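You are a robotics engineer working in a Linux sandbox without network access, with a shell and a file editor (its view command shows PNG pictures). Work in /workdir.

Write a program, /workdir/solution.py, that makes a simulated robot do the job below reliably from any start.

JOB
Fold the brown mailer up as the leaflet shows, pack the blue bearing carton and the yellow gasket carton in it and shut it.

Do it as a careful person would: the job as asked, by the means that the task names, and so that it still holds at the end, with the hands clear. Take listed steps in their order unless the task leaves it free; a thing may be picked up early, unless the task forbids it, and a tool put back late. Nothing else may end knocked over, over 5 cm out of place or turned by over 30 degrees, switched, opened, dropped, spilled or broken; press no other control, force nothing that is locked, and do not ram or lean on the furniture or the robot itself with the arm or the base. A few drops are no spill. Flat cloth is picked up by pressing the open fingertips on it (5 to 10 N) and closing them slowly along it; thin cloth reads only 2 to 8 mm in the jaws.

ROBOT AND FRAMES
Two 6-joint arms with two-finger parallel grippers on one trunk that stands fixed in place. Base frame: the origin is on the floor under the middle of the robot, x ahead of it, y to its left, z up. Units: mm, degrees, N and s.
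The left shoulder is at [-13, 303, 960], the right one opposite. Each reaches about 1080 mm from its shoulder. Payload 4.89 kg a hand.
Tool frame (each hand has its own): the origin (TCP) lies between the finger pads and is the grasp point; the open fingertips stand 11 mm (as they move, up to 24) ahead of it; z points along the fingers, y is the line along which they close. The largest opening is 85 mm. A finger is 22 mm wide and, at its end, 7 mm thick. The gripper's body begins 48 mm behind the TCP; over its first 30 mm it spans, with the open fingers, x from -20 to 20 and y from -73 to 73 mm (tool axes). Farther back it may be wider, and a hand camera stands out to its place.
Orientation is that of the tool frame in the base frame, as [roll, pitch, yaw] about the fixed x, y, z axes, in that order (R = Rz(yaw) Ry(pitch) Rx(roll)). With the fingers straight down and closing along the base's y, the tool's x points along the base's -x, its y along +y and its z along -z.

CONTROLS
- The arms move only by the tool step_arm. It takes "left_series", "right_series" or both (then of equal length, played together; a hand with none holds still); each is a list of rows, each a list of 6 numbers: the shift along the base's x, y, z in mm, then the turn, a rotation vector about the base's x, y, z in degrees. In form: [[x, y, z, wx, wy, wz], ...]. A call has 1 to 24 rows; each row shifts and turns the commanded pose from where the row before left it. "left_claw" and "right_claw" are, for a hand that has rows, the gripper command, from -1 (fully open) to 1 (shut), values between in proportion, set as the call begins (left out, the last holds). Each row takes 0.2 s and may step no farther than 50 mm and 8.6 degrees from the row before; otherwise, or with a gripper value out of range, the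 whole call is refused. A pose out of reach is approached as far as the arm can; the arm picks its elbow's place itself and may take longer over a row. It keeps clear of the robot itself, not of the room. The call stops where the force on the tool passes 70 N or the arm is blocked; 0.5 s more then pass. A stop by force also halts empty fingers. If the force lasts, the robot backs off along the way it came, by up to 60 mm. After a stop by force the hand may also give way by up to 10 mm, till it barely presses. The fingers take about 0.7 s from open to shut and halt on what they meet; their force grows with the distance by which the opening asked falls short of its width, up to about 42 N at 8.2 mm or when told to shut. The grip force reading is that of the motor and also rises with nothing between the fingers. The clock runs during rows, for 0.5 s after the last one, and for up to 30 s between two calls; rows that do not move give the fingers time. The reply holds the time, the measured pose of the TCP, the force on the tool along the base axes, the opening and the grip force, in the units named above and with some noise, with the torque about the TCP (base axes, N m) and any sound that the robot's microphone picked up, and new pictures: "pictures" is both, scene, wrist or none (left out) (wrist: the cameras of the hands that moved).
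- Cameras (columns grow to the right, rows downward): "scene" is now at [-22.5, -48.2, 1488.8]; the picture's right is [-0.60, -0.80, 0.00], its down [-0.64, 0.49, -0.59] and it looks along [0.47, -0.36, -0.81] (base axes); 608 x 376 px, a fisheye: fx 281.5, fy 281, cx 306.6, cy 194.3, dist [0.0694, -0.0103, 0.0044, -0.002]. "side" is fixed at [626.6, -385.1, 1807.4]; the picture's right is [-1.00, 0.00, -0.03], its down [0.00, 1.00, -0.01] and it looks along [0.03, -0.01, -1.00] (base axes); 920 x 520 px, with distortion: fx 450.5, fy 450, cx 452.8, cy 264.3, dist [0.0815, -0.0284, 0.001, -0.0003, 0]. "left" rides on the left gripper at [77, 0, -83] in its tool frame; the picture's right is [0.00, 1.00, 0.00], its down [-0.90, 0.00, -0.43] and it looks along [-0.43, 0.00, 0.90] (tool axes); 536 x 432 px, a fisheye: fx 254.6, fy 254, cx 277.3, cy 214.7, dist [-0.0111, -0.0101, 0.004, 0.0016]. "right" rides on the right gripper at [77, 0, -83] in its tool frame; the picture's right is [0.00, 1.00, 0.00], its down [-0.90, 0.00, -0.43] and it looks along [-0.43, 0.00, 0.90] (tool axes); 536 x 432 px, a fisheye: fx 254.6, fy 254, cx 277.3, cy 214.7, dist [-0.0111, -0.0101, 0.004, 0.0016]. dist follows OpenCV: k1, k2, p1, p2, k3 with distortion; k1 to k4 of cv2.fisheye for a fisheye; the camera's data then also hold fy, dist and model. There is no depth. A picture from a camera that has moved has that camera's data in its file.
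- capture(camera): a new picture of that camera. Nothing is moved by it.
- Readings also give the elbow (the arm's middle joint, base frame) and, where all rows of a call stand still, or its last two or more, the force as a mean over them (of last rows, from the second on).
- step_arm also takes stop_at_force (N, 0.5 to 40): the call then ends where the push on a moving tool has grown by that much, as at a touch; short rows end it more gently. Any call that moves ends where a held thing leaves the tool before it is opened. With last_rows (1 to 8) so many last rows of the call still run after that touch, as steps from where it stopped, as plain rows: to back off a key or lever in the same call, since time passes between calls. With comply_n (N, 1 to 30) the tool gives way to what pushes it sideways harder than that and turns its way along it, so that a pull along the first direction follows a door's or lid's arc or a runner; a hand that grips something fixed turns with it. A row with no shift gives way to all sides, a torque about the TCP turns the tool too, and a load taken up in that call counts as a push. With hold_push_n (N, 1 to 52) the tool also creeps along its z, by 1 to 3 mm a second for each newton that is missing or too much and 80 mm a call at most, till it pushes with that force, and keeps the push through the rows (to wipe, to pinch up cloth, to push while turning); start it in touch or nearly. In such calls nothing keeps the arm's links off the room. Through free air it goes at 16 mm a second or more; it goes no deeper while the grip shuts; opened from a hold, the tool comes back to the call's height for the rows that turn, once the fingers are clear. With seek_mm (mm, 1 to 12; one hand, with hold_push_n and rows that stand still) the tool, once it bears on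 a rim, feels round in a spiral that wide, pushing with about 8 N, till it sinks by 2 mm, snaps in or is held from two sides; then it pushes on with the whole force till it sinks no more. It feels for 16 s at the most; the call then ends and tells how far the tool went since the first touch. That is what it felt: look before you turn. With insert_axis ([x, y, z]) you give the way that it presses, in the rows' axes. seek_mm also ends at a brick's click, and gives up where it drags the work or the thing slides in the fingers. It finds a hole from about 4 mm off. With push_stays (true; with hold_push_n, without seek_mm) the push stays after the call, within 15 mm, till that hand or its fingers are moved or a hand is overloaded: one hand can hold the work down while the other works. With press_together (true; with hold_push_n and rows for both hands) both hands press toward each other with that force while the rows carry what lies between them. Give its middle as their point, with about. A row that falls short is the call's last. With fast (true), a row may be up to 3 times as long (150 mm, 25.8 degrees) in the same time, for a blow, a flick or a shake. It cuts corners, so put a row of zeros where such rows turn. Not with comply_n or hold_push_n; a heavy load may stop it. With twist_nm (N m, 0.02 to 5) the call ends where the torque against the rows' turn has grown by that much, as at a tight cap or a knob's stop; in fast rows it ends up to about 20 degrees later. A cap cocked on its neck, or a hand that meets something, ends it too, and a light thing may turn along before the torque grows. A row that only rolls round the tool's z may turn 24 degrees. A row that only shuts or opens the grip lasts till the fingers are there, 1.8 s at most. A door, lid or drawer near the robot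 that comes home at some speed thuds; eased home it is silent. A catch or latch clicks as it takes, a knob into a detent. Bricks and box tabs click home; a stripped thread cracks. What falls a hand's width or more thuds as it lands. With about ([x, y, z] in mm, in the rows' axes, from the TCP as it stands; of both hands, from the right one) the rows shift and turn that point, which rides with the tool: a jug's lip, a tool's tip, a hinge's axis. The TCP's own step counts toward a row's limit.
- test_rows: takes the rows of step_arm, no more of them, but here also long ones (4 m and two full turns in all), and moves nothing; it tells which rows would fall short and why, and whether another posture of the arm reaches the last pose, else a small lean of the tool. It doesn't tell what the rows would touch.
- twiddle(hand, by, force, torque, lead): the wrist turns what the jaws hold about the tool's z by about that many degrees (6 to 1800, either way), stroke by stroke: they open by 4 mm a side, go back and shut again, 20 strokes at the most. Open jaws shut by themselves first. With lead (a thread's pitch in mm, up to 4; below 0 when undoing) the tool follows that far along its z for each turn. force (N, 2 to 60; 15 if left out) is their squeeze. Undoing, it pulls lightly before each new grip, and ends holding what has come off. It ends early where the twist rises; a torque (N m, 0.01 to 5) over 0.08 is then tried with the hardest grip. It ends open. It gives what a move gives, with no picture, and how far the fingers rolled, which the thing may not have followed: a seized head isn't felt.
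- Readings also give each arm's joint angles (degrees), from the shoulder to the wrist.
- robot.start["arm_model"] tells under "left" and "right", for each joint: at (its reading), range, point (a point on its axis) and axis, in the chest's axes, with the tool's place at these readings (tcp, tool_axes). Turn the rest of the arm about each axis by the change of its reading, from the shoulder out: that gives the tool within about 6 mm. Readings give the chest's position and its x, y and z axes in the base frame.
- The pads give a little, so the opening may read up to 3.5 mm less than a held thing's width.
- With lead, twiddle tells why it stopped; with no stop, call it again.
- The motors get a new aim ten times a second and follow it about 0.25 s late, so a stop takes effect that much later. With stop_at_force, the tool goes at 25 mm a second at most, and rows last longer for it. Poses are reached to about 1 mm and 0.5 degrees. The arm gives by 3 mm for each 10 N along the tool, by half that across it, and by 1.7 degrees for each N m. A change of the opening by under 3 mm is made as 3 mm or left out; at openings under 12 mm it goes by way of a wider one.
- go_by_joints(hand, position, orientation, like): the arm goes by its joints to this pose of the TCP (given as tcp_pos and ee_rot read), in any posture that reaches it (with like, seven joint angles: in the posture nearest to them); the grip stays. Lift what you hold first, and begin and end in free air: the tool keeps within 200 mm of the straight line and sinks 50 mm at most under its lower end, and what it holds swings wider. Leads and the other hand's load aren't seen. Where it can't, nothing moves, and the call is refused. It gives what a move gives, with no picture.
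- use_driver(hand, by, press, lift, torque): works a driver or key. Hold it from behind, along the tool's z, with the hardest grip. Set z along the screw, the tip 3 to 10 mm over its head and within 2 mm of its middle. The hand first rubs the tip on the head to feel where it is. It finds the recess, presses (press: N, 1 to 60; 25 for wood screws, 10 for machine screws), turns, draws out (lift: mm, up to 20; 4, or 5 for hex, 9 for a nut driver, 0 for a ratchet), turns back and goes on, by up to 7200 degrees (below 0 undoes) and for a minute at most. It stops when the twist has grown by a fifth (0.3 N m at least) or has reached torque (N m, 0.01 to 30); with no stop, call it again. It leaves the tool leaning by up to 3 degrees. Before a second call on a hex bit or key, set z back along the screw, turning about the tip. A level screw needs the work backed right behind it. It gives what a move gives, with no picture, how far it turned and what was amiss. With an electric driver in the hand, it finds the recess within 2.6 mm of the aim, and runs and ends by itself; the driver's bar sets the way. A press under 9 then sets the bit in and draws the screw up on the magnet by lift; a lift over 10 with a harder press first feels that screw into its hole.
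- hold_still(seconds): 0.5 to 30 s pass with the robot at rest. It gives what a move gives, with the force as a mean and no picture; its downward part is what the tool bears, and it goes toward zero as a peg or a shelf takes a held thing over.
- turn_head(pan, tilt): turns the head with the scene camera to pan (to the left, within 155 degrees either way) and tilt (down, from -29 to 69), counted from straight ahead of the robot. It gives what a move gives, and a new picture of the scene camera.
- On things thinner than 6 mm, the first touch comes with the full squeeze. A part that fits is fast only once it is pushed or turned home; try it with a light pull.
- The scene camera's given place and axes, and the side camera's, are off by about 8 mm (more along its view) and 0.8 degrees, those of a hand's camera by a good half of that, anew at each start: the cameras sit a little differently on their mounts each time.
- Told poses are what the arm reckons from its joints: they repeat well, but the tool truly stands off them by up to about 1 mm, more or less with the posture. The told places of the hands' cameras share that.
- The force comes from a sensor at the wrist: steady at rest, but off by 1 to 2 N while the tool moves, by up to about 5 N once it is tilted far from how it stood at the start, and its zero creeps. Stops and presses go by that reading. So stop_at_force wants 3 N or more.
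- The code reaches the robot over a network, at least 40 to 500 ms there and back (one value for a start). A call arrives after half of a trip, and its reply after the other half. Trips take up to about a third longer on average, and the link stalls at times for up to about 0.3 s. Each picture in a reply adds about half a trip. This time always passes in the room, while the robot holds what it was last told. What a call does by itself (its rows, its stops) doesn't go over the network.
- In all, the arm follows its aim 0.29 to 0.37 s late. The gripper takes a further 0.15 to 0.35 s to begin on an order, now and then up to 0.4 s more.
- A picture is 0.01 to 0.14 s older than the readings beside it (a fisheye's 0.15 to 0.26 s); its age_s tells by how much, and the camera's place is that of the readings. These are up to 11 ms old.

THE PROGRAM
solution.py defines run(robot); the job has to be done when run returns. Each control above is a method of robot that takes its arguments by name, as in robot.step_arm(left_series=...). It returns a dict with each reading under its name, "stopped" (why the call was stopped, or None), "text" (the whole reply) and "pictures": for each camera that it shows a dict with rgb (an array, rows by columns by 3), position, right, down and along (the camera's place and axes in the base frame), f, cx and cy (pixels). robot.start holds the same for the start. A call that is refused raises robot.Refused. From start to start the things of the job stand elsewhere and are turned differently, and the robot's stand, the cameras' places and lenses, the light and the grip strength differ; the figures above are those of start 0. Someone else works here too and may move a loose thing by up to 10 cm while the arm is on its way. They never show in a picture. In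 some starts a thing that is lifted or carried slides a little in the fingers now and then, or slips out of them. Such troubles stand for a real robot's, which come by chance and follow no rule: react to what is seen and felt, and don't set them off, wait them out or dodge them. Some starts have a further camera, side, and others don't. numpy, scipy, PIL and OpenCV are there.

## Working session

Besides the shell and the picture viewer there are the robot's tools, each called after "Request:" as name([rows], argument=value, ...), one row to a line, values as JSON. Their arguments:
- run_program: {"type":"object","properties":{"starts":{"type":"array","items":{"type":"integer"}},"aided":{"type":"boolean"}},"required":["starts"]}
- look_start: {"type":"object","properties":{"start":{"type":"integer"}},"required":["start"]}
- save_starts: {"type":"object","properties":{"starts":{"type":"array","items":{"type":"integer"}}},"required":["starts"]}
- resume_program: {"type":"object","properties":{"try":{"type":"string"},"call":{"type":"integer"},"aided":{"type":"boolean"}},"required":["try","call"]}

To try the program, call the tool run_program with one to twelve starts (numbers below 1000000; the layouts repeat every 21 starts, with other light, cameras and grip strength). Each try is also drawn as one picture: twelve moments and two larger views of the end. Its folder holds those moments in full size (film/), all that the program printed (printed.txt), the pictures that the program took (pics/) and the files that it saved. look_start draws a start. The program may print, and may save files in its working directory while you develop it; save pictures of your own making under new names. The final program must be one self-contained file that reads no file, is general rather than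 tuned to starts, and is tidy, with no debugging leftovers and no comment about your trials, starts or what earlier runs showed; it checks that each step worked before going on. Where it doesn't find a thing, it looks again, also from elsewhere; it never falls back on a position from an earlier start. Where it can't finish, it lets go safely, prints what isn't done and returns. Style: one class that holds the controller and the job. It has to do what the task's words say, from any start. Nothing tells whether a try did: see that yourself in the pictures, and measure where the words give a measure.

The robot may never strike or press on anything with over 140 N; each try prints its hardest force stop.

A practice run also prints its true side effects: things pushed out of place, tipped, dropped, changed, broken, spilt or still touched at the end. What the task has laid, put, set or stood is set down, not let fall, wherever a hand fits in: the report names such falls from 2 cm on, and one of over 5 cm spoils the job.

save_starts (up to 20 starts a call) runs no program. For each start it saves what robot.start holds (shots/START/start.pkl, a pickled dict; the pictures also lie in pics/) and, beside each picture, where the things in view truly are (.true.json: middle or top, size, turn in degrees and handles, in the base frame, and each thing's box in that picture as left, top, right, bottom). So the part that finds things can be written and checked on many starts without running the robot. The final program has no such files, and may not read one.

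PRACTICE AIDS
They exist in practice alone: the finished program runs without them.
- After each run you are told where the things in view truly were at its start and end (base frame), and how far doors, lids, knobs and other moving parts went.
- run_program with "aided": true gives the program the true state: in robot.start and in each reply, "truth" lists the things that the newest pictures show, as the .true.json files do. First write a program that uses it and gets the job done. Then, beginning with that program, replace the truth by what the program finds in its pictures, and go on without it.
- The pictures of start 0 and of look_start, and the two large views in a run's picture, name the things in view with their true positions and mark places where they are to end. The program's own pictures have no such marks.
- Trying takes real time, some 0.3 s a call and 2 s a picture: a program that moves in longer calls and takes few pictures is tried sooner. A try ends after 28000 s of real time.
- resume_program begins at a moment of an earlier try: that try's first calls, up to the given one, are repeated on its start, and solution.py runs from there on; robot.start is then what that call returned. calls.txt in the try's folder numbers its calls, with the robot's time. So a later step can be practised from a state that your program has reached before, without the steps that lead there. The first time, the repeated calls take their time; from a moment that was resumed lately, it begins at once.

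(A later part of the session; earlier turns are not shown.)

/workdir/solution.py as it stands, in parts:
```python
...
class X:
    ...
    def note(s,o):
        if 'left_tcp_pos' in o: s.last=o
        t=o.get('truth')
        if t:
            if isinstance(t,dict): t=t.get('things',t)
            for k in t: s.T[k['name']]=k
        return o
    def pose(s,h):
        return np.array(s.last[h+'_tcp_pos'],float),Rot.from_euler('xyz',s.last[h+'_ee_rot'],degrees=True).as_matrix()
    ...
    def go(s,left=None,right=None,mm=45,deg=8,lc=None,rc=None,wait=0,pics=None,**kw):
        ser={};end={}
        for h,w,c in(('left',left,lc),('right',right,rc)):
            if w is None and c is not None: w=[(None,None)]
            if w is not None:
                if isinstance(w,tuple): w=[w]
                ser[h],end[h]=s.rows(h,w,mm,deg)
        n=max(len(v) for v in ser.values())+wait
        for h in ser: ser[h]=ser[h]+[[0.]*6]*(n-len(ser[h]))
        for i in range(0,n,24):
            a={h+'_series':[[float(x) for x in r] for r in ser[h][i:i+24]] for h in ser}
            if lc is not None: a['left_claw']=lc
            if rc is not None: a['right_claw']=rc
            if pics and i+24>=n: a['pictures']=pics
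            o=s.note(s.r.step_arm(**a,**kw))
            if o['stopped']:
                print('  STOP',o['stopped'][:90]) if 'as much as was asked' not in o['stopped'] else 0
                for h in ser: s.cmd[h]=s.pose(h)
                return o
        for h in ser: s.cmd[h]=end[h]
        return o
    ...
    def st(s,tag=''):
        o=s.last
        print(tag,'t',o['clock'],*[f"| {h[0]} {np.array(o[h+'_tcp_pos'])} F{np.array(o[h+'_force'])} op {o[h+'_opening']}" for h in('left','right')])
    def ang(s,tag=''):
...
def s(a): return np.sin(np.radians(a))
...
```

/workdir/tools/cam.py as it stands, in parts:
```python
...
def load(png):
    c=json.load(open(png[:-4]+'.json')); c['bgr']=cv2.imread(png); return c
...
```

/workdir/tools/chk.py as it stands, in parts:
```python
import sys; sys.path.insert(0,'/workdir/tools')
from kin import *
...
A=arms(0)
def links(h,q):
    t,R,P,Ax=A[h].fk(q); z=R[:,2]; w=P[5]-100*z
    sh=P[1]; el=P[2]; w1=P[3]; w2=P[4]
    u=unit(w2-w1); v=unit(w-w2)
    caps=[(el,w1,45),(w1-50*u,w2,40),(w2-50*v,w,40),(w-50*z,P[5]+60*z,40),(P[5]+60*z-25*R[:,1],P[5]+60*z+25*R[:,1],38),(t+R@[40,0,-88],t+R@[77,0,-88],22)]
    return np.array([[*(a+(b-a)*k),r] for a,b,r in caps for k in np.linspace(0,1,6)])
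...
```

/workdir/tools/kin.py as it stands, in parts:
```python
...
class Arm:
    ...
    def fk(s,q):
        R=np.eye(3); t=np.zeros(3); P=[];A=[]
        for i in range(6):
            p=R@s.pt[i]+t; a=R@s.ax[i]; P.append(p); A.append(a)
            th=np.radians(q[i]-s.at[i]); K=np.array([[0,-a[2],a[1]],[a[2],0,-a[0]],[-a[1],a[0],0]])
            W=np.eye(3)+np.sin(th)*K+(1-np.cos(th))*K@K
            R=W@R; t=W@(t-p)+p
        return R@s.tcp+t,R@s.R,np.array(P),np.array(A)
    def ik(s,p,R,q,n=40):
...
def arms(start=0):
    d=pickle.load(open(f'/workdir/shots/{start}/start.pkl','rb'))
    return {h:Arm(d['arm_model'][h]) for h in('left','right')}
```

Request:
resume_program(try="runs/021_start4", call=104, aided=true)

```text
start 4: the program ran to its end; ended at 232 s after 55 calls; force stops 0; side effects: spares box front is still touched; picture: runs/022_start4/film.png
truly, at the start (base frame, mm): brown mailer middle [789.0, -264.0, 741.0], turned -86.0 degrees; blue bearing carton middle [809.0, 65.0, 749.0], turned 123.0 degrees; brown mailer inside top [793.0, -263.0, 743.0], turned -86.0 degrees; yellow gasket carton middle [760.0, -614.0, 750.0], turned 70.0 degrees; brown mailer left inner wall middle [777.0, -70.0, 741.0], turned to 0.0 degrees (shut 90.0, open 0.0); brown mailer left front ear middle [695.0, -154.0, 741.0], turned to -0.0 degrees (shut 90.0, open 0.0); brown mailer left wall top middle [779.0, -104.0, 741.0], turned to 0.0 degrees (shut 90.0, open 0.0); brown mailer left outer wall middle [781.0, -139.0, 741.0], turned to -0.0 degrees (shut 90.0, open 0.0); brown mailer right front ear middle [710.0, -384.0, 741.0], turned to -0.0 degrees (shut 90.0, open 0.0); brown mailer front wall middle [701.0, -269.0,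 741.0], turned to 0.0 degrees (shut 90.0, open 0.0); brown mailer left back ear middle [868.0, -143.0, 741.0], turned to 0.0 degrees (shut 90.0, open 0.0); brown mailer right inner wall middle [801.0, -457.0, 741.0], turned to 0.0 degrees (shut 90.0, open 0.0); brown mailer right wall top middle [799.0, -423.0, 741.0], turned to 0.0 degrees (shut 90.0, open 0.0); brown mailer right outer wall middle [797.0, -388.0, 741.0], turned to -0.0 degrees (shut 90.0, open 0.0)
truly, at the end (base frame, mm): brown mailer middle [713.0, -63.0, 745.0], turned 19.0 degrees; blue bearing carton middle [800.0, 235.0, 749.0], turned 90.0 degrees; brown mailer inside top [712.0, -60.0, 746.0], turned 19.0 degrees; yellow gasket carton middle [760.0, -614.0, 750.0], turned 70.0 degrees; brown mailer right front ear middle [841.0, -80.0, 773.0], turned to -0.6 degrees (shut 90.0, open 0.0); brown mailer front wall middle [732.0, -117.0, 777.0], turned to 88.0 degrees (shut 90.0, open 0.0); brown mailer right outer wall middle [831.0, -23.0, 743.0], turned to 1.5 degrees (shut 90.0, open 0.0); brown mailer right wall top middle [864.0, -11.0, 743.0], turned to 0.2 degrees (shut 90.0, open 0.0); brown mailer back wall middle [694.0, -6.0, 775.0], turned to 83.0 degrees (shut 90.0, open 0.0); brown mailer right back ear middle [793.0, 44.0, 769.0], turned to -35.9 degrees (shut 90.0, open 0.0); brown mailer left front ear middle [639.0, -123.0, 778.0], turned to 88.7 degrees (shut 90.0, open 0.0); brown mailer right inner wall middle [896.0, 0.0, 743.0], turned to 0.0 degrees (shut 90.0, open 0.0); brown mailer right lid wing middle [784.0, 60.0, 851.0], turned to 0.4 degrees (shut 90.0, open 0.0); brown mailer lid middle [685.0, 26.0, 853.0], turned to -22.7 degrees (shut 90.0, open 0.0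); brown mailer left inner wall middle [529.0, -127.0, 747.0], turned to 0.0 degrees (shut 90.0, open 0.0); brown mailer left back ear middle [616.0, -59.0, 779.0], turned to 87.0 degrees (shut 90.0, open 0.0)
truly, parts that move: brown mailer left inner wall turns from 90 (shut) to 0 (open) degrees: 0 at the start, 0 to 0 on the way, 0 at the end; brown mailer left front ear turns from 90 (shut) to 0 (open) degrees: -0 at the start, -0 to 91 on the way, 88.7 at the end; brown mailer left wall top turns from 90 (shut) to 0 (open) degrees: 0 at the start, 0 to 0 on the way, -0 at the end; brown mailer left outer wall turns from 90 (shut) to 0 (open) degrees: -0 at the start, -1.4 to 0.1 on the way, -1.4 at the end; brown mailer right front ear turns from 90 (shut) to 0 (open) degrees: -0 at the start, -0.6 to 0.3 on the way, -0.6 at the end; brown mailer front wall turns from 90 (shut) to 0 (open) degrees: 0 at the start, 0 to 92.4 on the way, 88 at the end; brown mailer left back ear turns from 90 (shut) to 0 (open) degrees: 0 at the start, -73.3 to 161.3 on the way, 87 at the end; brown mailer right inner wall turns from 90 (shut) to 0 (open) degrees: 0 at the start, 0 to 0 on the way, 0 at the end
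be=45 lfe=90 llw=-1 low=-1 l=-23 rbe=-37 row=2 tf=-1
  F [-2.8  0.8 -1.5]
e95 M [713.0, -64.0, 745.0] 19.0 2 bw=87 fw=89 lbe=93 lfe=90 llw=-1 low=-1 l=-23 rbe=-37 row=2 tf=-1
  F [-3.2  0.  -2.2]
e143 M [713.0, -63.0, 745.0] 19.0 2 bw=85 fw=88 lbe=138 lfe=90 llw=-1 low=-1 l=-23 rbe=-37 row=2 tf=-1
  F [-1.9 -0.4 -1.1]
e171 M [713.0, -63.0, 745.0] 19.0 2 bw=83 fw=88 lbe=161 lfe=90 llw=-1 low=-1 l=-23 rbe=-37 row=1 tf=-1
  F [-1.1 -0.8 -0.8]
ear M [713.0, -63.0, 745.0] 19.0 2 bw=83 fw=88 lbe=87 lfe=89 llw=-1 low=-1 l=-23 rbe=-36 row=1 tf=-1
(45, 112, 28) M [713.0, -63.0, 745.0] 19.0 2 bw=83 fw=88 lbe=87 lfe=89 llw=-1 low=-1 l=-23 rbe=-36 row=2 tf=-1
  F [-2.2 -0.9 -3.1] [0.5 0.6 0.5]
(90, 42, 35) M [713.0, -63.0, 745.0] 19.0 2 bw=83 fw=88 lbe=87 lfe=89 llw=-1 low=-1 l=-23 rbe=-36 row=2 tf=-1
  F [-2.3 -0.6 -2.8] [0.4 0.7 0.5]
(120, 42, 45) M [713.0, -63.0, 745.0] 19.0 2 bw=83 fw=88 lbe=87 lfe=89 llw=-1 low=-1 l=-23 rbe=-36 row=2 tf=-1
  F [-2.2 -0.8 -2.5] [0.6 0.5 0.8]
(150, 42, 58) M [713.0, -63.0, 745.0] 19.0 2 bw=83 fw=88 lbe=87 lfe=89 llw=-1 low=-1 l=-23 rbe=-36 row=2 tf=-1
  F [-2.5 -0.7 -2.6] [0.4 0.7 0.7]
(180, 46, 70) M [713.0, -63.0, 745.0] 19.0 2 bw=83 fw=88 lbe=87 lfe=89 llw=-1 low=-1 l=-23 rbe=-36 row=2 tf=-1
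  F [-2.3 -0.7 -3.1] [0.5 0.5 0.8]
(212, 50, 90) M [713.0, -63.0, 745.0] 19.0 2 bw=83 fw=88 lbe=87 lfe=89 llw=-1 low=-1 l=-23 rbe=-36 row=2 tf=-1
  F [-2.5 -0.7 -2.8] [0.6 0.4 0.7]
w43 M [713.0, -63.0, 745.0] 19.0 2 bw=83 fw=88 lbe=87 lfe=89 llw=-1 low=-1 l=-23 rbe=-36 row=2 tf=-1
  F [-2.3 -0.7 -2.5] 43.2 0.0 None
w31 M [713.0, -63.0, 745.0] 19.0 2 bw=83 fw=88 lbe=87 lfe=89 llw=-1 low=-1 l=-23 rbe=-36 row=2 tf=-1
  F [-2.1 -0.9 -2.4] 31.4 0.0 None
w20 M [713.0, -63.0, 745.0] 19.0 2 bw=83 fw=88 lbe=87 lfe=89 llw=-1 low=-1 l=-23 rbe=-36 row=2 tf=-1
  F [-1.9 -0.8 -2.4] 20.1 0.1 None
w12 M [713.0, -63.0, 745.0] 19.0 2 bw=83 fw=88 lbe=87 lfe=89 llw=-1 low=-1 l=-23 rbe=-36 row=2 tf=-1
  F [-1.7 -1.  -2.5] 11.9 0.0 None
w5 M [713.0, -63.0, 745.0] 19.0 2 bw=83 fw=88 lbe=87 lfe=89 llw=-1 low=-1 l=-23 rbe=-36 row=2 tf=-1
  F [-2.3 -0.6 -2.5] 4.3 0.0 None
ce: 23.3
right_joint angles: [14.4, 51.0, 0.0, 65.2, 117.2, 90.6, 175.3]
right_elbow: [377.9, -330.7, 1228.1]
left joints allow a turn about the tool's z of: [330.0, -10.0]
chest position: [0.2, 0.1, 960.0]
chest axes: [[1.0, 0.0, 0.0], [0.0, 1.0, 0.0], [0.0, 0.0, 1.0]]
head pan, tilt: [-15.2, 42.6]
end M [713.0, -63.0, 745.0] 19.0 2 bw=83 fw=88 lbe=87 lfe=89 llw=-1 low=-1 l=-23 rbe=-36 row=2 tf=-1
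```

View /workdir/runs/022_start4/film.png

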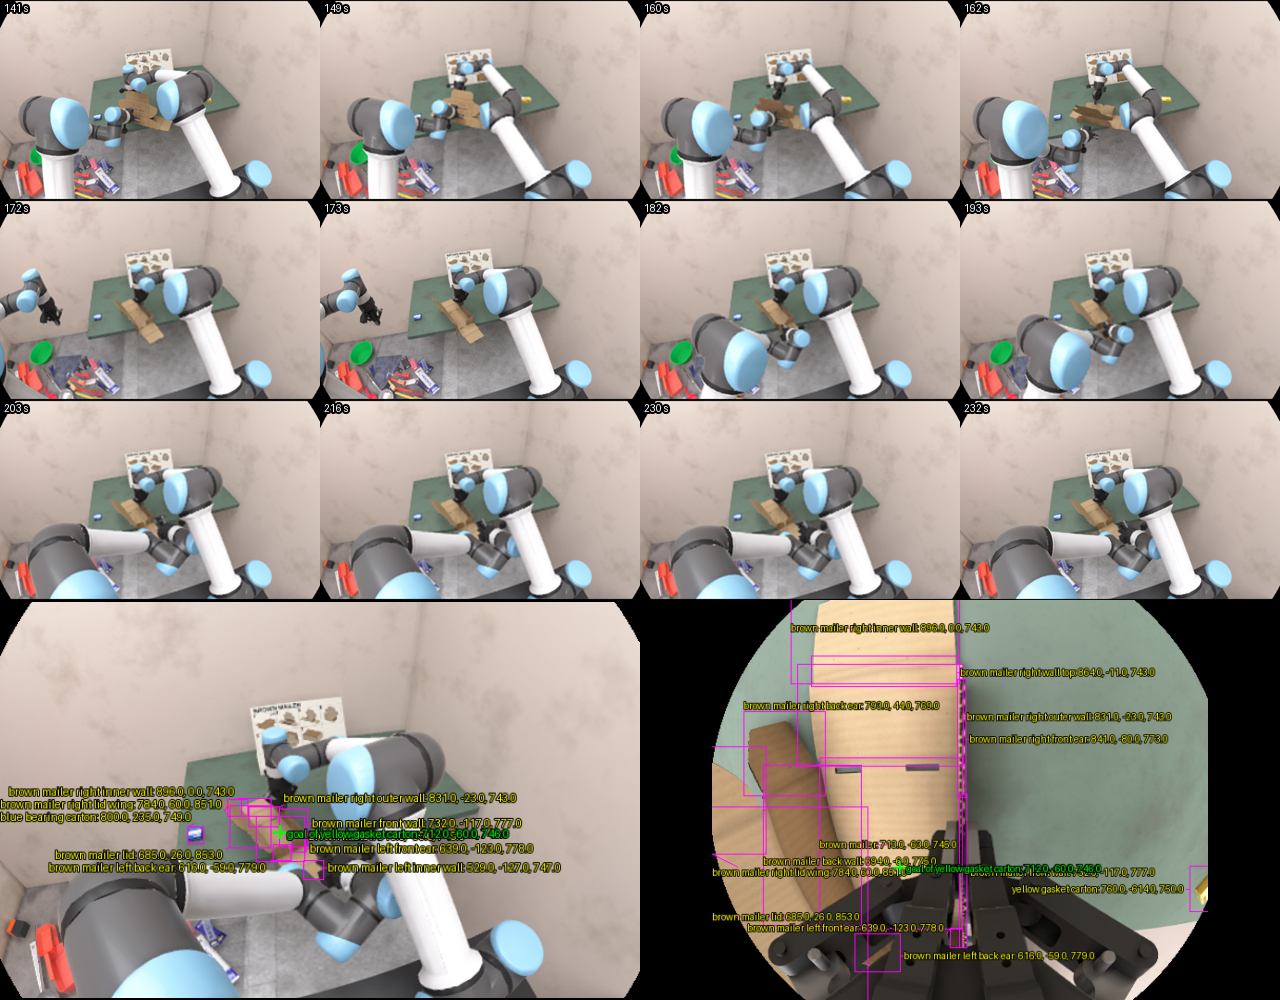

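```bash
cd /workdir; head -12 runs/022_start4/printed.txt | cut -c1-200; grep -n "" runs/022_start4/calls.txt | sed -n 104,135p | tr '\n' ';'; tail -32 runs/022_start4/printed.txt | grep -i -E "left_|joint"
```

```text
s M [712.0, -66.0, 746.0] 57.0 2 bw=90 fw=57 lbe=-37 lfe=90 llw=-1 l=-23 rbe=-37 row=2 tf=-1
up M [710.0, -63.0, 745.0] 55.0 2 bw=88 fw=89 lbe=-37 lfe=90 llw=-1 l=-23 rbe=-37 row=2 tf=-1
turned M [712.0, -64.0, 745.0] 19.0 2 bw=88 fw=88 lbe=-37 lfe=90 llw=-1 l=-23 rbe=-37 row=2 tf=-1
e0 M [712.0, -65.0, 745.0] 20.0 2 bw=88 fw=89 lbe=-2 lfe=90 llw=-1 l=-23 rbe=-37 row=2 tf=-1
  F [-1.5  0.4 -2.3]
e47 M [713.0, -65.0, 745.0] 20.0 2 bw=88 fw=89 lbe=45 lfe=90 llw=-1 low=-1 l=-23 rbe=-37 row=2 tf=-1
  F [-2.8  0.8 -1.5]
e95 M [713.0, -64.0, 745.0] 19.0 2 bw=87 fw=89 lbe=93 lfe=90 llw=-1 low=-1 l=-23 rbe=-37 row=2 tf=-1
  F [-3.2  0.  -2.2]
e143 M [713.0, -63.0, 745.0] 19.0 2 bw=85 fw=88 lbe=138 lfe=90 llw=-1 low=-1 l=-23 rbe=-37 row=2 tf=-1
  F [-1.9 -0.4 -1.1]
e171 M [713.0, -63.0, 745.0] 19.0 2 bw=83 fw=88 lbe=161 lfe=90 llw=-1 low=-1 l=-23 rbe=-37 row=1 tf=-1
104:104 162.0 s capture;105:105 162.5 s capture;106:106 162.9 s capture;107:107 166.5 s step_arm;108:108 169.1 s step_arm;109:109 169.4 s capture;110:110 171.7 s step_arm;111:111 172.0 s capture;112:112 172.5 s capture;113:113 177.4 s step_arm;114:114 179.6 s step_arm;115:115 180.0 s capture;116:116 182.1 s step_arm;117:117 182.4 s capture;118:118 184.6 s step_arm;119:119 184.9 s capture;120:120 187.0 s step_arm;121:121 187.4 s capture;122:122 189.5 s step_arm;123:123 189.8 s capture;124:124 192.8 s step_arm;125:125 194.1 s step_arm;126:126 194.4 s capture;127:127 194.9 s capture;128:128 196.9 s step_arm;129:129 200.1 s step_arm;130:130 200.4 s capture;131:131 201.7 s step_arm;132:132 202.0 s capture;133:133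 203.4 s step_arm;134:134 203.7 s capture;135:135 205.0 s step_arm;right_joint angles: [14.4, 51.0, 0.0, 65.2, 117.2, 90.6, 175.3]
left joints allow a turn about the tool's z of: [330.0, -10.0]
```

```bash
cd /workdir; mkdir -p src
cat > src/a_head.py <<'E'
"""Fold a roll-end mailer from its flat blank, pack two cartons in it and shut it."""
import cv2
import numpy as np
from scipy.spatial.transform import Rotation

# The mailer, in mm. Its frame: origin under the middle of the base, x to its right wall, y to the lid.
SKIN = 1.4          # half the board's thickness; the creases lie in mid-board
HALF_X, HALF_Y = 93.2, 56.5
WALL = 62.8         # height of the front and back walls
SIDE, RIM = 63.1, 6.7   # height of an outer side wall, width of the top of the double wall
EAR_X, WING_X = 89.8, 81.9
LID, TUCK = 109.8, 56.0

X, Y, Z = np.eye(3)
LEFT, RIGHT = "left", "right"


def cos(angle):
    return np.cos(np.radians(angle))


def sin(angle):
    return np.sin(np.radians(angle))


def wrap(angle, period=360):
    return (angle + period / 2) % period - period / 2


def unit(vector):
    return np.asarray(vector, float) / np.linalg.norm(vector)


def turned(axis, angle):
    return Rotation.from_rotvec(unit(axis) * np.radians(angle)).as_matrix()


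def tool(along, camera):
    """Tool axes with the fingers pointing `along` and the hand camera on the side `camera`."""
    z = unit(along)
    x = unit(np.asarray(camera, float) - np.dot(camera, z) * z)
    return np.column_stack([x, np.cross(z, x), z])


def downward(bearing):
    """Fingers straight down, the hand camera toward that bearing."""
    return tool(-Z, (cos(bearing), sin(bearing), 0))


def reach(opening):
    """How far the fingertips stand ahead of the TCP."""
    return np.interp(opening, [0, 10, 30, 42, 52, 65, 75, 85], [23.5, 23.7, 22.8, 21.6, 19.8, 17, 14.1, 10.7])


class Unfinished(Exception):
    """A step could not be done."""


class MailerPacker:
    """The right hand holds and turns the mailer at the table's edge, the left hand folds it."""

E
cat > src/b_motion.py <<'E'
    def __init__(self, robot):
        self.robot = robot
        self.reading = robot.start
        self.aim = {hand: self.measured(hand) for hand in (LEFT, RIGHT)}
        self.top = None         # height of the table
        self.edge = None        # x of its front edge
        self.origin = None      # the mailer's frame
        self.yaw = None
        self.fold = {}          # its creases' angles

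    # ------------------------------------------------------------------ motion

    def measured(self, hand):
        axes = Rotation.from_euler("xyz", self.reading[hand + "_ee_rot"], degrees=True).as_matrix()
        return np.array(self.reading[hand + "_tcp_pos"], float), axes

    def rows(self, hand, way, mm, deg):
        """Rows that lead the hand through the poses of `way`, with the pose after each row."""
        place, axes = self.aim[hand]
        rows, poses = [], []
        for goal, goal_axes in way:
            shift = goal - place
            turn = Rotation.from_matrix(goal_axes @ axes.T).as_rotvec(degrees=True)
            count = int(max(1, np.ceil(np.linalg.norm(shift) / mm), np.ceil(np.linalg.norm(turn) / deg)))
            for k in np.arange(1, count + 1) / count:
                rows.append([float(v) for v in np.r_[shift, turn] / count])
                poses.append((place + k * shift, Rotation.from_rotvec(k * turn, degrees=True).as_matrix() @ axes))
            place, axes = goal, goal_axes
        return rows, poses

    def move(self, hand, way, opening=None, mm=45, deg=8, rest=0, **options):
        """Lead a hand through poses of its TCP. Tells why it was stopped, or None."""
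        rows, poses = self.rows(hand, way or [self.aim[hand]], mm, deg)
        rows += [[0.0] * 6] * rest
        poses += poses[-1:] * rest
        if opening is not None:
            options[hand + "_claw"] = float(np.clip(1 - opening / 42.5, -1, 1))
        for first in range(0, len(rows), 24):
            self.reading = self.robot.step_arm(**{hand + "_series": rows[first:first + 24]}, **options)
            if self.reading["stopped"]:
                self.aim[hand] = self.measured(hand)
                return self.reading["stopped"]
            self.aim[hand] = poses[first:first + 24][-1]
        return None

    def grip(self, hand, opening):
        """Set the jaws and tell the opening that they reached."""
        self.move(hand, [], opening, rest=4)
        return self.reading[hand + "_opening"]

    def shifted(self, pose, shift):
        """That pose, moved along the mailer's axes."""
        return pose[0] + turned(Z, self.yaw) @ np.asarray(shift, float), pose[1]

    @staticmethod
    def backed(pose, distance):
        """That pose, drawn back along the fingers."""
        return pose[0] - distance * pose[1][:, 2], pose[1]

    def swing(self, hand, place, bearing):
        """Poses to fingers-down at `place`; the camera never passes the bearing where the wrist's roll ends."""
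        start, axes = self.aim[hand]
        upright = Rotation.align_vectors([-Z], [axes[:, 2]])[0].as_matrix() @ axes
        now = self.unwound(hand, start, np.degrees(np.arctan2(upright[1, 0], upright[0, 0])))
        goal = self.unwound(hand, place, bearing)
        lean = Rotation.from_matrix(upright.T @ axes).as_rotvec()
        return [(start + k * (np.asarray(place, float) - start),
                 downward(now + k * (goal - now)) @ Rotation.from_rotvec((1 - k) * lean).as_matrix())
                for k in (1 / 3, 2 / 3, 1)]

    def unwound(self, hand, place, bearing):
        """That bearing, counted within half a turn of the direction from `place` to the arm's own base."""
        to_base = np.array([60, 420 if hand == LEFT else -420]) - place[:2]
        middle = np.degrees(np.arctan2(to_base[1], to_base[0])) % 360
        return middle + wrap(bearing - middle)

    def park(self, hand):
        """Lift a hand and take it to its own side, out of the other's way."""
        place, axes = self.aim[hand]
        rest = np.array([self.edge - 40, 330 if hand == LEFT else -480, self.top + 300])
        self.move(hand, [(np.array([*place[:2], max(place[2], self.top + 260)]), axes)])
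        self.move(hand, self.swing(hand, rest, 180))

    # ------------------------------------------------- poses in the mailer's frame

    def tips(self, point, axes, opening=0):
        """The TCP's pose that puts the middle between the fingertips at that point of the mailer."""
        frame = turned(Z, self.yaw)
        axes = frame @ axes
        return self.origin + frame @ np.asarray(point, float) - reach(opening) * axes[:, 2], axes

    def touching(self, point, normal, axes):
        """The pose in which the shut fingertips' nearest corner lies on a panel at that mid-board point."""
        normal = np.asarray(normal, float)
        corner = np.clip(normal @ axes[:, :2] / 0.15, -1, 1) * [11, 7]
        return self.tips(np.asarray(point, float) + SKIN * normal + axes[:, :2] @ corner, axes)

E
cat > src/c_vision.py <<'E'
E
cat > src/d_job.py <<'E'
    # ------------------------------------------------------------------ folding

    def carry_mailer(self, place, turn):
        """Slide and turn the mailer by the right hand's pinch."""
        start, axes = self.aim[RIGHT]
        goal = np.array([*place, self.top])
        count = int(max(abs(turn) / 8, np.linalg.norm(goal - self.origin) / 20)) + 2
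        way = []
        for k in np.arange(1, count + 1) / count:
            spin = turned(Z, k * turn)
            middle = self.origin + k * (goal - self.origin)
            way.append((middle + spin @ (start - self.origin) + 1.5 * (k < 1) * Z, spin @ axes))
        self.move(RIGHT, way, deg=8.3)
        self.origin, self.yaw = goal, self.yaw + turn

    def front_pinch(self, angle):
        """The pose that pinches the front wall while it stands at that angle."""
        up = np.array([0, -cos(angle), sin(angle)])
        return self.tips((-55, -HALF_Y, SKIN) + 38 * up, tool(-up, -X), 3)

    def bend_front(self, start, end):
        count = int(abs(end - start) // 8) + 2
        self.move(RIGHT, [self.front_pinch(a) for a in np.linspace(start, end, count)[1:]])

    def take_front(self, angle):
        pinch = self.front_pinch(angle)
        clear = self.backed(pinch, 60)
        self.move(RIGHT, self.swing(RIGHT, clear[0] + 170 * Z, self.yaw + 180), 44)
        self.move(RIGHT, [(clear[0] + 120 * Z, clear[1]), clear])
        self.move(RIGHT, [pinch], mm=20)
        return self.grip(RIGHT, 0)

    def raise_front(self):
        self.take_front(14)
        self.bend_front(14, 100)
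        self.bend_front(100, 90)
        self.carry_mailer((self.edge + 75, self.work_y), wrap(20 - self.yaw))
        self.bend_front(90, 52)
        self.grip(RIGHT, 30)
        self.move(RIGHT, [self.backed(self.aim[RIGHT], 60)], mm=20)

    def press_down(self, hand, pose, opening, force):
        """Set the fingertips on the board at `pose` and leave them pressing."""
        self.move(hand, [self.backed(pose, 90), self.backed(pose, 5)], opening)
        self.move(hand, [], rest=7, hold_push_n=force, push_stays=True)
        self.aim[hand] = self.measured(hand)

    def back_sweep(self, angle, radius, pitch, x=0):
        """The pose in which the left fingertips bear on the outside of the back wall."""
        point = (x, HALF_Y + radius * cos(angle), SKIN + radius * sin(angle))
        return self.touching(point, (0, sin(angle), -cos(angle)), tool((0, -cos(pitch), -sin(pitch)), Y - Z))

    def raise_back(self):
        press = self.tips((0, -25, 2 * SKIN), tool((0, sin(8), -cos(8)), -Y), 85)
        self.move(RIGHT, [self.shifted(self.aim[RIGHT], (0, 0, 70))])
        self.move(RIGHT, self.swing(RIGHT, press[0] + 130 * Z, self.yaw - 90), 85)
        self.press_down(RIGHT, press, 85, 25)
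        under = self.back_sweep(-5, 205, 24, -35)
        outside = self.shifted(under, (-20, 55, 0))
        self.move(LEFT, self.swing(LEFT, outside[0] + 220 * Z, self.yaw + 90), 0)
        self.move(LEFT, [(outside[0] + 130 * Z, outside[1]), outside, under])
        rising = [(10, 200, 24, -35), (25, 185, 24, -30), (40, 130, 26, -15), (52, 85, 32), (65, 60, 40),
                  (78, 57, 45), (90, 57, 50), (103, 57, 52), (116, 57, 56), (130, 57, 62)]
        self.move(LEFT, [self.back_sweep(*step) for step in rising], mm=20)
        self.note("back 130")
        self.move(RIGHT, [self.backed(self.aim[RIGHT], 12)], mm=6)
        self.move(RIGHT, [self.shifted(self.aim[RIGHT], (0, -8, 70)), self.shifted(self.aim[RIGHT], (0, -150, 200))])
        self.note("R left")
        for angle in (140, 150, 158, 164, 170):
            self.move(LEFT, [self.back_sweep(angle, 57, angle / 2 - 3)], mm=6, rest=1)
            self.note("back %d" % angle)
        self.move(LEFT, [self.back_sweep(a, 57, max(a / 2 - 3, 45)) for a in range(160, 69, -10)], mm=10)
        self.move(LEFT, [self.shifted(self.aim[LEFT], (0, 130, 0))])
        self.park(LEFT)

    def ear_sweep(self, side, end, angle, gap=0):
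        """The pose in which the left fingertips bear on the outside of an ear; end is -1 for the front."""
        outward = np.interp(angle, [90, 170], [48, 15])
        endward = np.interp(angle, [-40, 0, 60, 100, 140, 165], [42, 20, 0, 0, -12, -25])
        axes = tool((-side * np.tan(np.radians(outward)), -end * np.tan(np.radians(endward)), -1), -Y)
        along = np.array([side * cos(angle), -end * sin(angle), 0])
        normal = np.array([side * sin(angle), end * cos(angle), 0])
        return self.touching((side * EAR_X, end * HALF_Y, 15) + 41 * along + gap * normal, normal, axes)

    def fold_ear(self, side, end, start):
        behind = self.ear_sweep(side, end, start, 14)
        self.move(LEFT, [self.shifted(behind, (side * 70, 0, 130)), self.shifted(behind, (side * 45, 0, 15)), behind], 0)
        self.move(LEFT, [self.ear_sweep(side, end, a) for a in [*np.arange(start, 168, 12), 170]], mm=12, rest=1)
        self.note("ear pressed")
        self.move(LEFT, [self.ear_sweep(side, end, a) for a in (160, 145, 130, 115, 100, 88, 75)], mm=12)
        self.move(LEFT, [self.shifted(self.aim[LEFT], (side * 50, 0, 70))])

    def straddle(self, side, corner, pitch, opening):
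        """The pose with the jaws across a side wall and the inner pad's end at `corner` (outward, up)."""
        outward, up = np.asarray(corner) + opening / 2 * np.array([sin(pitch), -cos(pitch)])
        return self.tips((side * outward, 0, up), tool((-side * cos(pitch), 0, -sin(pitch)), -Y), opening)

    def side_sweep(self, side, angle, radius, pitch):
        """The pose in which the upper finger bears on the inner wall, which has turned by `angle` in all."""
        crease = np.array([HALF_X - RIM * (angle > 180), SKIN + SIDE * (angle >= 90)])
        point = crease + radius * np.array([cos(angle), sin(angle)]) + SKIN * np.array([sin(angle), -cos(angle)])
        by_its_back = np.clip((100 + pitch - angle) / 20, 0, 1)
        return self.straddle(side, point + 7 * by_its_back * np.array([sin(pitch), -cos(pitch)]), pitch, 55)

    def roll_side(self, side):
        under = self.side_sweep(side, -7, 118, 18)
        self.move(LEFT, [self.shifted(under, (side * 45, 0, 140)), self.shifted(under, (side * 45, 0, 0)), under], 55)
        for steps in ([(5, 118, 18), (20, 117, 21), (32, 115, 24), (45, 112, 28)],
                      [(58, 108, 30), (70, 105, 32), (80, 105, 33), (90, 42, 35)],
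                      [(105, 42, 40), (120, 42, 45)], [(135, 42, 52), (150, 42, 58)],
                      [(165, 44, 64), (180, 46, 70)], [(190, 42, 76), (200, 44, 82), (212, 50, 90)]):
            self.move(LEFT, [self.side_sweep(side, *step) for step in steps], mm=12, rest=1)
            self.note("roll %d" % steps[-1][0], LEFT)
        for opening, height in ((43, 32), (31, 24), (20, 20), (10, 20)):
            self.move(LEFT, [self.straddle(side, (HALF_X + 2 - opening, height), 90, opening)], mm=6)
            self.grip(LEFT, opening)
            self.note("squeeze %d" % opening, LEFT)
        self.grip(LEFT, 4)
        self.note("squeezed", LEFT)

    def fold_side(self, side):
        ready = self.tips((side * 210, 0, 240), tool(-Z, -Y))
        self.move(LEFT, self.swing(LEFT, ready[0], self.yaw - 90), 0)
        self.fold_ear(side, -1, 0)
        self.fold_ear(side, 1, -38)
        self.note("ears", LEFT)
        self.roll_side(side)

    def let_go(self, hand, opening=30):
        self.grip(hand, opening)
        self.move(hand, [self.backed(self.aim[hand], 110)])

    def take_side(self, side):
        pinch = self.tips((side * EAR_X, -5, 32), tool(-Z, -Y), 9)
        self.move(RIGHT, self.swing(RIGHT, pinch[0] + 110 * Z, self.yaw - 90), 40)
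        self.move(RIGHT, [pinch], mm=25)
        return self.grip(RIGHT, 0)
E
cat > src/dev.py <<'E'

np.set_printoptions(precision=1, suppress=True, linewidth=200)
class Dev(MailerPacker):
    """aided: places from the truth, and logs"""
    verbose = True
    def __init__(s, robot, edge=635):
        super().__init__(robot); s.top = 740.; s.edge = edge; s.work_y = -120; s.T = {}; s.take(robot.start)
    def take(s, o):
        t = o.get('truth') or []
        if isinstance(t, dict): t = t.get('things', t)
        for k in t: s.T[k['name']] = k
        s.fresh = {k['name'] for k in t}
    def move(s, hand, way, opening=None, **kw):
        r = super().move(hand, way, opening, **kw)
        p, R = s.measured(hand); q, Q = s.aim[hand]
        a = np.degrees(Rotation.from_matrix(R @ Q.T).magnitude()); d = np.linalg.norm(p - q)
        if r and 'as much as was asked' not in r: print('  STOP', hand, r[:100])
        if (d > 5 or a > 3) and 'hold_push_n' not in kw: print('  OFF', hand, round(d, 1), round(a, 1), s.reading['clock'], s.reading[hand + '_joint angles'])
        if s.reading.get('sound'): print('  SOUND', s.reading['sound'])
        return r
    def note(s, tag, cam='scene', force=False):
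        if not (s.verbose or force): return
        s.take(s.robot.capture(camera=cam)); m = s.T.get('brown mailer', {}); Q = turned(Z, s.yaw or 0)
        F = lambda h: ' '.join('%.0f' % v for v in Q.T @ np.array(s.reading[h + '_force']))
        ang = ' '.join('%s=%.0f' % (''.join(w[0] for w in k.split()[2:]), t['now']) for k, t in sorted(s.T.items()) if abs(t.get('now', 0)) > 1.5 and k in s.fresh)
        print(tag, 't%.0f' % s.reading['clock'], *(['%.0f' % v for v in m['centre']] + ['y%.0f' % m['yaw'], 'T%d' % m['tilt']] if 'brown mailer' in s.fresh else ['-']), ang, '|L', F(LEFT), '%.1f' % s.reading['left_opening'], '|R', F(RIGHT), '%.1f' % s.reading['right_opening'])
    def locate(s, tag='loc', cam='side'):
        if not hasattr(s.robot, 'dry'):
            s.note(tag, cam, True); m = s.T['brown mailer']
            s.origin = np.array([*m['centre'][:2], s.top]); s.yaw = m['yaw'] if s.yaw is None else s.yaw + wrap(m['yaw'] - s.yaw)
        else: s.robot.report(tag)
    def angle(s, name, default):
        return s.T.get('brown mailer ' + name, {}).get('now', default)
E
cat > tools/mk.sh <<'E'
#!/bin/sh
cd /workdir; cat src/a_head.py src/b_motion.py src/c_vision.py src/d_job.py src/dev.py tmp/e.py > solution.py
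E
chmod +x tools/mk.sh
cat > tools/dry.py <<'E'
"""dry run of solution.py on kinematics only: python3 tools/dry.py edge"""
import sys; sys.path.insert(0,'/workdir/tools'); sys.path.insert(0,'/workdir')
from chk import *
import pickle
class Dry:
    dry=True
    def __init__(s,edge):
        s.edge=edge; s.q={}; s.cmd={}; s.w={'left':85,'right':85}; s.t=0
        for h,y in(('left',330),('right',-480)):
            s.cmd[h]=(np.array([edge-40,y,1040.]),frame((0,0,-1),x=(-1,0,0))); s.q[h]=A[h].ik(*s.cmd[h],A[h].at,200)[0]
        s.reset(); s.start=s.read(); s.start['arm_model']=pickle.load(open('/workdir/shots/0/start.pkl','rb'))['arm_model']
    def reset(s): s.m={}
    def read(s):
        o={'stopped':None,'clock':round(s.t,1),'text':'','pictures':{},'chest position':[0,0,960],'chest axes':np.eye(3).tolist()}
        for h in s.q:
            p,R=s.cmd[h]; o[h+'_tcp_pos']=list(p); o[h+'_ee_rot']=list(Rot.from_matrix(R).as_euler('xyz',degrees=True)); o[h+'_force']=[0,0,0]; o[h+'_opening']=max(s.w[h],1.); q=s.q[h]; o[h+'_joint angles']=[q[0],q[1],0,*q[2:]]
        return o
    def step_arm(s,**k):
        for h in s.q:
            if h+'_claw' in k: s.w[h]=42.5*(1-k[h+'_claw'])
            for r in k.get(h+'_series',[]):
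                assert np.linalg.norm(r[:3])<=50 and np.linalg.norm(r[3:])<=8.6
                p,R=s.cmd[h]; s.cmd[h]=(p+r[:3],Rot.from_rotvec(r[3:],degrees=True).as_matrix()@R); s.t+=.2
                q,e=A[h].ik(*s.cmd[h],s.q[h]); jump=np.abs(q-s.q[h]).max(); s.q[h]=q; L=links(h,q); M=links(*[(g,s.q[g]) for g in s.q if g!=h][0])
                clr=(np.hypot(np.maximum(s.edge-L[:,0],0),np.maximum(L[:,2]-740,0))-L[:,3]).min()
                gap=(np.linalg.norm(L[:,None,:3]-M[None,:,:3],axis=2)-L[:,None,3]-M[None,:,3]).min()
                P=A[h].fk(q)[2]; near=np.hypot(*(P[4]-P[0])[:2])
                v=np.r_[-e,-jump,clr,gap,near,min(q[4]%180,180-q[4]%180),np.minimum(q-A[h].rng[:,0],A[h].rng[:,1]-q)]
                s.m[h]=np.minimum(s.m.get(h,v),v)
        s.t+=.7
        return s.read()
    def capture(s,camera): return {'pictures':{}}
    def report(s,tag):
        for h,v in s.m.items(): print('%-14s t%4.0f %s err %4.1f jump %3.0f table %4.0f gap %4.0f near %4.0f sing %3.0f margins'%(tag,s.t,h[0],-v[0],-v[1],*v[2:6]),np.round(v[6:]).astype(int))
        s.reset()
if __name__=='__main__':
    import solution
    for e in sys.argv[1:]:
        print('== edge',e); solution.run(Dry(int(e)))
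E
cat > tmp/e.py <<'E'
def run(robot):
    dry=hasattr(robot,'dry'); x=Dev(robot, robot.edge if dry else 635)
    if dry: x.origin=np.array([x.edge+75,-120,740.]); x.yaw=-90; x.verbose=False
    x.locate('s'); x.park(LEFT)
    x.raise_front(); x.locate('front')
    x.raise_back(); x.locate('back')
    a=x.angle('front wall',50); x.take_front(a); x.bend_front(a,91); x.locate('took')
    x.carry_mailer((x.edge+80,x.work_y),145-x.yaw); x.locate('turned')
    x.fold_side(1); x.locate('right side')
    x.let_go(RIGHT); x.let_go(LEFT); x.park(LEFT); x.locate('free')
    if dry:
        x.take_side(1); x.carry_mailer((x.edge+80,x.work_y),180); x.locate('turned')
        x.fold_side(-1); x.locate('left side')
E
tools/mk.sh; python3 tools/dry.py 585 690
```

```text
== edge 585
front          t  24 l err  0.0 jump   0 table  344 gap  658 near  398 sing  90 margins [165  95  58 168  80 170]
front          t  24 r err  0.0 jump  14 table   61 gap  253 near  359 sing  49 margins [128  43  32  15  39  56]
back           t  63 r err  0.0 jump   8 table   60 gap   43 near  554 sing  58 margins [157  71  69 139  80  62]
back           t  63 l err  0.0 jump  11 table   22 gap   44 near  268 sing  24 margins [139  50  17  56  80  92]
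took           t  74 r err  0.0 jump   8 table   57 gap  420 near  514 sing  55 margins [159  74  60 138  79  70]
turned         t  78 r err  0.0 jump   8 table  105 gap  378 near  522 sing  89 margins [156  66  61 138  79  44]
right side     t 133 l err  0.0 jump  20 table   37 gap  -18 near  279 sing  45 margins [113  31  24  -5  35  65]
free           t 144 r err  0.0 jump   4 table  105 gap   -2 near  647 sing  89 margins [156  66  70 149  81  44]
free           t 144 l err  0.0 jump   6 table   86 gap   -1 near  398 sing  90 margins [138  68  58 146  80  82]
turned         t 162 r err  0.0 jump   9 table   98 gap  271 near  489 sing  89 margins [148  69  55 135  79  28]
left side      t 215 l err  0.0 jump  19 table   21 gap   34 near  279 sing  40 margins [121  31  24  -5  55  75]
== edge 690
front          t  24 l err  0.0 jump   0 table  344 gap  670 near  500 sing  90 margins [166  98  74 169  80 171]
front          t  24 r err  0.0 jump  13 table   61 gap  253 near  425 sing  57 margins [137  42  43  23  48  61]
back           t  63 r err  0.0 jump   8 table   60 gap   43 near  658 sing  57 margins [159  61  55 150  80  62]
back           t  63 l err  0.0 jump   8 table   22 gap   44 near  370 sing  25 margins [143  49  34  70  80 101]
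took           t  74 r err  0.0 jump   8 table   57 gap  420 near  612 sing  55 margins [160  63  57 146  79  70]
turned         t  78 r err  0.0 jump   8 table  105 gap  376 near  620 sing  89 margins [158  53  49 147  79  42]
right side     t 133 l err  0.0 jump  18 table   37 gap  -22 near  349 sing  50 margins [121  36  35   8  40  63]
free           t 144 r err  0.0 jump   4 table  105 gap   -6 near  743 sing  89 margins [158  53  42 162  81  42]
free           t 144 l err  0.0 jump   6 table   86 gap   -5 near  500 sing  90 margins [142  58  46 155  80  78]
turned         t 162 r err  0.0 jump   9 table   98 gap  271 near  583 sing  89 margins [151  56  44 143  79  31]
left side      t 215 l err  0.0 jump  18 table   21 gap   31 near  349 sing  39 margins [130  36  35   8  56  81]
```

```bash
cd /workdir; python3 - <<'E'
import re
s=open('tools/dry.py').read()
s=s.replace("s.m[h]=np.minimum(s.m.get(h,v),v)","""s.m[h]=np.minimum(s.m.get(h,v),v)
                if os.environ.get('V') and (gap<15 or near<320 or v[6:].min()<6 or clr<15):
                    D=np.linalg.norm(L[:,None,:3]-M[None,:,:3],axis=2)-L[:,None,3]-M[None,:,3]; i,j=np.unravel_index(D.argmin(),D.shape)
                    f=sys._getframe(); nm=[]
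                    while f: nm.append('%s:%d'%(f.f_code.co_name,f.f_lineno)); f=f.f_back
                    nm=[n for n in nm if not n.startswith(('move','step_arm'))][0]
                    s.bad.setdefault((nm,h),[]).append((gap,near,v[6:].min(),clr,i//6,j//6))""")
s=s.replace("def reset(s): s.m={}","def reset(s): s.m={}; s.bad={}").replace("import pickle","import pickle,os")
s=s.replace("        s.reset()\nif","        for k,b in s.bad.items(): print('      ',k,np.round(np.min(b,0)[:4]),min(b)[4:])\n        s.reset()\nif")
open('tools/dry.py','w').write(s)
E
V=1 python3 tools/dry.py 585 | grep -v "^front\|^turned\|^took"; python3 - <<'E'
import sys; sys.path.insert(0,'/workdir/tools')
from kin import *
A=arms(0); np.set_printoptions(precision=0,suppress=True)
for h in A:
    t,R,P,Ax=A[h].fk(A[h].at); print(h,t); print(np.c_[P,Ax*10])
E
python3 - <<'E'
import json,glob
for k in range(21):
    T={}
    for f in glob.glob(f'/workdir/shots/{k}/pics/*.true.json'):
        for t in json.load(open(f))['things']: T[t['name']]=t
    g=lambda n:(T[n]['centre'][:2]+[T[n]['yaw']]) if n in T else None
    print(k,g('brown mailer'),g('blue bearing carton'),g('yellow gasket carton'))
E
```

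```text
== edge 585
back           t  63 r err  0.0 jump   8 table   60 gap   43 near  554 sing  58 margins [157  71  69 139  80  62]
back           t  63 l err  0.0 jump  11 table   22 gap   44 near  268 sing  24 margins [139  50  17  56  80  92]
       ('raise_back:219', 'left') [330. 268.  17.  22.] (np.int64(3), np.int64(3))
       ('raise_back:222', 'left') [320. 317.  31.  28.] (np.int64(3), np.int64(3))
right side     t 133 l err  0.0 jump  20 table   37 gap  -18 near  279 sing  45 margins [113  31  24  -5  35  65]
       ('fold_ear:246', 'left') [ 13. 612.  55.  58.] (np.int64(3), np.int64(2))
       ('roll_side:265', 'left') [231. 279.  -5. 118.] (np.int64(4), np.int64(2))
       ('roll_side:270', 'left') [-18. 320.   3. 100.] (np.int64(2), np.int64(2))
       ('roll_side:273', 'left') [-16. 623.  67.  85.] (np.int64(3), np.int64(2))
       ('grip:109', 'left') [-16. 623.  67.  85.] (np.int64(3), np.int64(2))
free           t 144 r err  0.0 jump   4 table  105 gap   -2 near  647 sing  89 margins [156  66  70 149  81  44]
free           t 144 l err  0.0 jump   6 table   86 gap   -1 near  398 sing  90 margins [138  68  58 146  80  82]
       ('grip:109', 'right') [ -2. 649.  44. 105.] (np.int64(2), np.int64(3))
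       ('let_go:289', 'right') [ -2. 648.  44. 142.] (np.int64(2), np.int64(3))
       ('let_go:289', 'left') [ -1. 623.  70. 122.] (np.int64(3), np.int64(2))
       ('park:142', 'left') [ -0. 623.  68. 231.] (np.int64(3), np.int64(2))
left side      t 215 l err  0.0 jump  19 table   21 gap   34 near  279 sing  40 margins [121  31  24  -5  55  75]
       ('roll_side:265', 'left') [268. 279.  -5. 136.] (np.int64(4), np.int64(2))
       ('roll_side:270', 'left') [308. 320.   3. 136.] (np.int64(4), np.int64(4))
left [ 559.  -46. 1060.]
[[  60.  420.  960.    0.    0.  -10.]
 [ -13.  303.  960.    5.    9.    0.]
 [ 209.  319. 1345.    5.    9.    0.]
 [ 540.  114. 1302.   -5.   -9.    0.]
 [ 474.    6. 1302.    9.   -5.    0.]
 [ 559.  -46. 1202.   -0.    0.   10.]]
right [ 440. -541. 1057.]
[[  60. -420.  960.    0.    0.   10.]
 [ 144. -310.  960.    6.    8.    0.]
 [ -23. -348. 1371.    6.    8.    0.]
 [ 284. -581. 1299.   -6.   -8.    0.]
 [ 361. -480. 1299.   -8.    6.   -0.]
 [ 440. -541. 1199.    0.    0.  -10.]]
0 [771.0, -325.0, -114.0] [706.0, -68.0, -15.0] [729.0, -735.0, -49.0]
1 [882.0, -307.0, 58.0] [838.0, 38.0, 49.0] [952.0, -576.0, 9.0]
2 [855.0, -349.0, 137.0] [907.0, 42.0, -173.0] [774.0, -665.0, -36.0]
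3 [843.0, -370.0, 37.0] [688.0, -74.0, -94.0] [966.0, -582.0, -20.0]
4 [789.0, -264.0, -86.0] [809.0, 65.0, 123.0] [760.0, -614.0, 70.0]
5 [816.0, -298.0, 32.0] [686.0, 21.0, -173.0] [863.0, -637.0, 169.0]
6 [832.0, -298.0, -165.0] [830.0, 0.0, -102.0] [682.0, -467.0, 108.0]
7 [762.0, -360.0, -48.0] [753.0, -29.0, -46.0] [775.0, -723.0, -64.0]
8 [751.0, -303.0, -106.0] [672.0, 2.0, 16.0] [783.0, -611.0, 66.0]
9 [716.0, -250.0, -119.0] [879.0, 42.0, -95.0] [730.0, -572.0, -115.0]
10 [819.0, -237.0, 103.0] [683.0, -85.0, -41.0] [807.0, -676.0, 127.0]
11 [706.0, -251.0, -102.0] [880.0, 47.0, 112.0] [812.0, -524.0, 160.0]
12 [810.0, -276.0, -106.0] [739.0, 45.0, -114.0] [867.0, -584.0, -5.0]
13 [813.0, -320.0, -3.0] [961.0, 36.0, 179.0] [698.0, -520.0, -169.0]
14 [850.0, -243.0, 47.0] [813.0, 21.0, -4.0] [999.0, -427.0, 124.0]
15 [830.0, -303.0, -20.0] [796.0, 122.0, -136.0] [770.0, -663.0, -112.0]
16 [807.0, -353.0, -107.0] [777.0, 7.0, 70.0] [915.0, -623.0, 18.0]
17 [734.0, -297.0, -107.0] [872.0, 94.0, -140.0] [705.0, -637.0, -29.0]
18 [867.0, -258.0, 52.0] [736.0, 40.0, 32.0] [696.0, -512.0, -150.0]
19 [776.0, -352.0, -19.0] [912.0, 99.0, -10.0] [877.0, -638.0, 176.0]
20 [808.0, -339.0, 115.0] [800.0, 3.0, -152.0] [797.0, -605.0, -40.0]
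```

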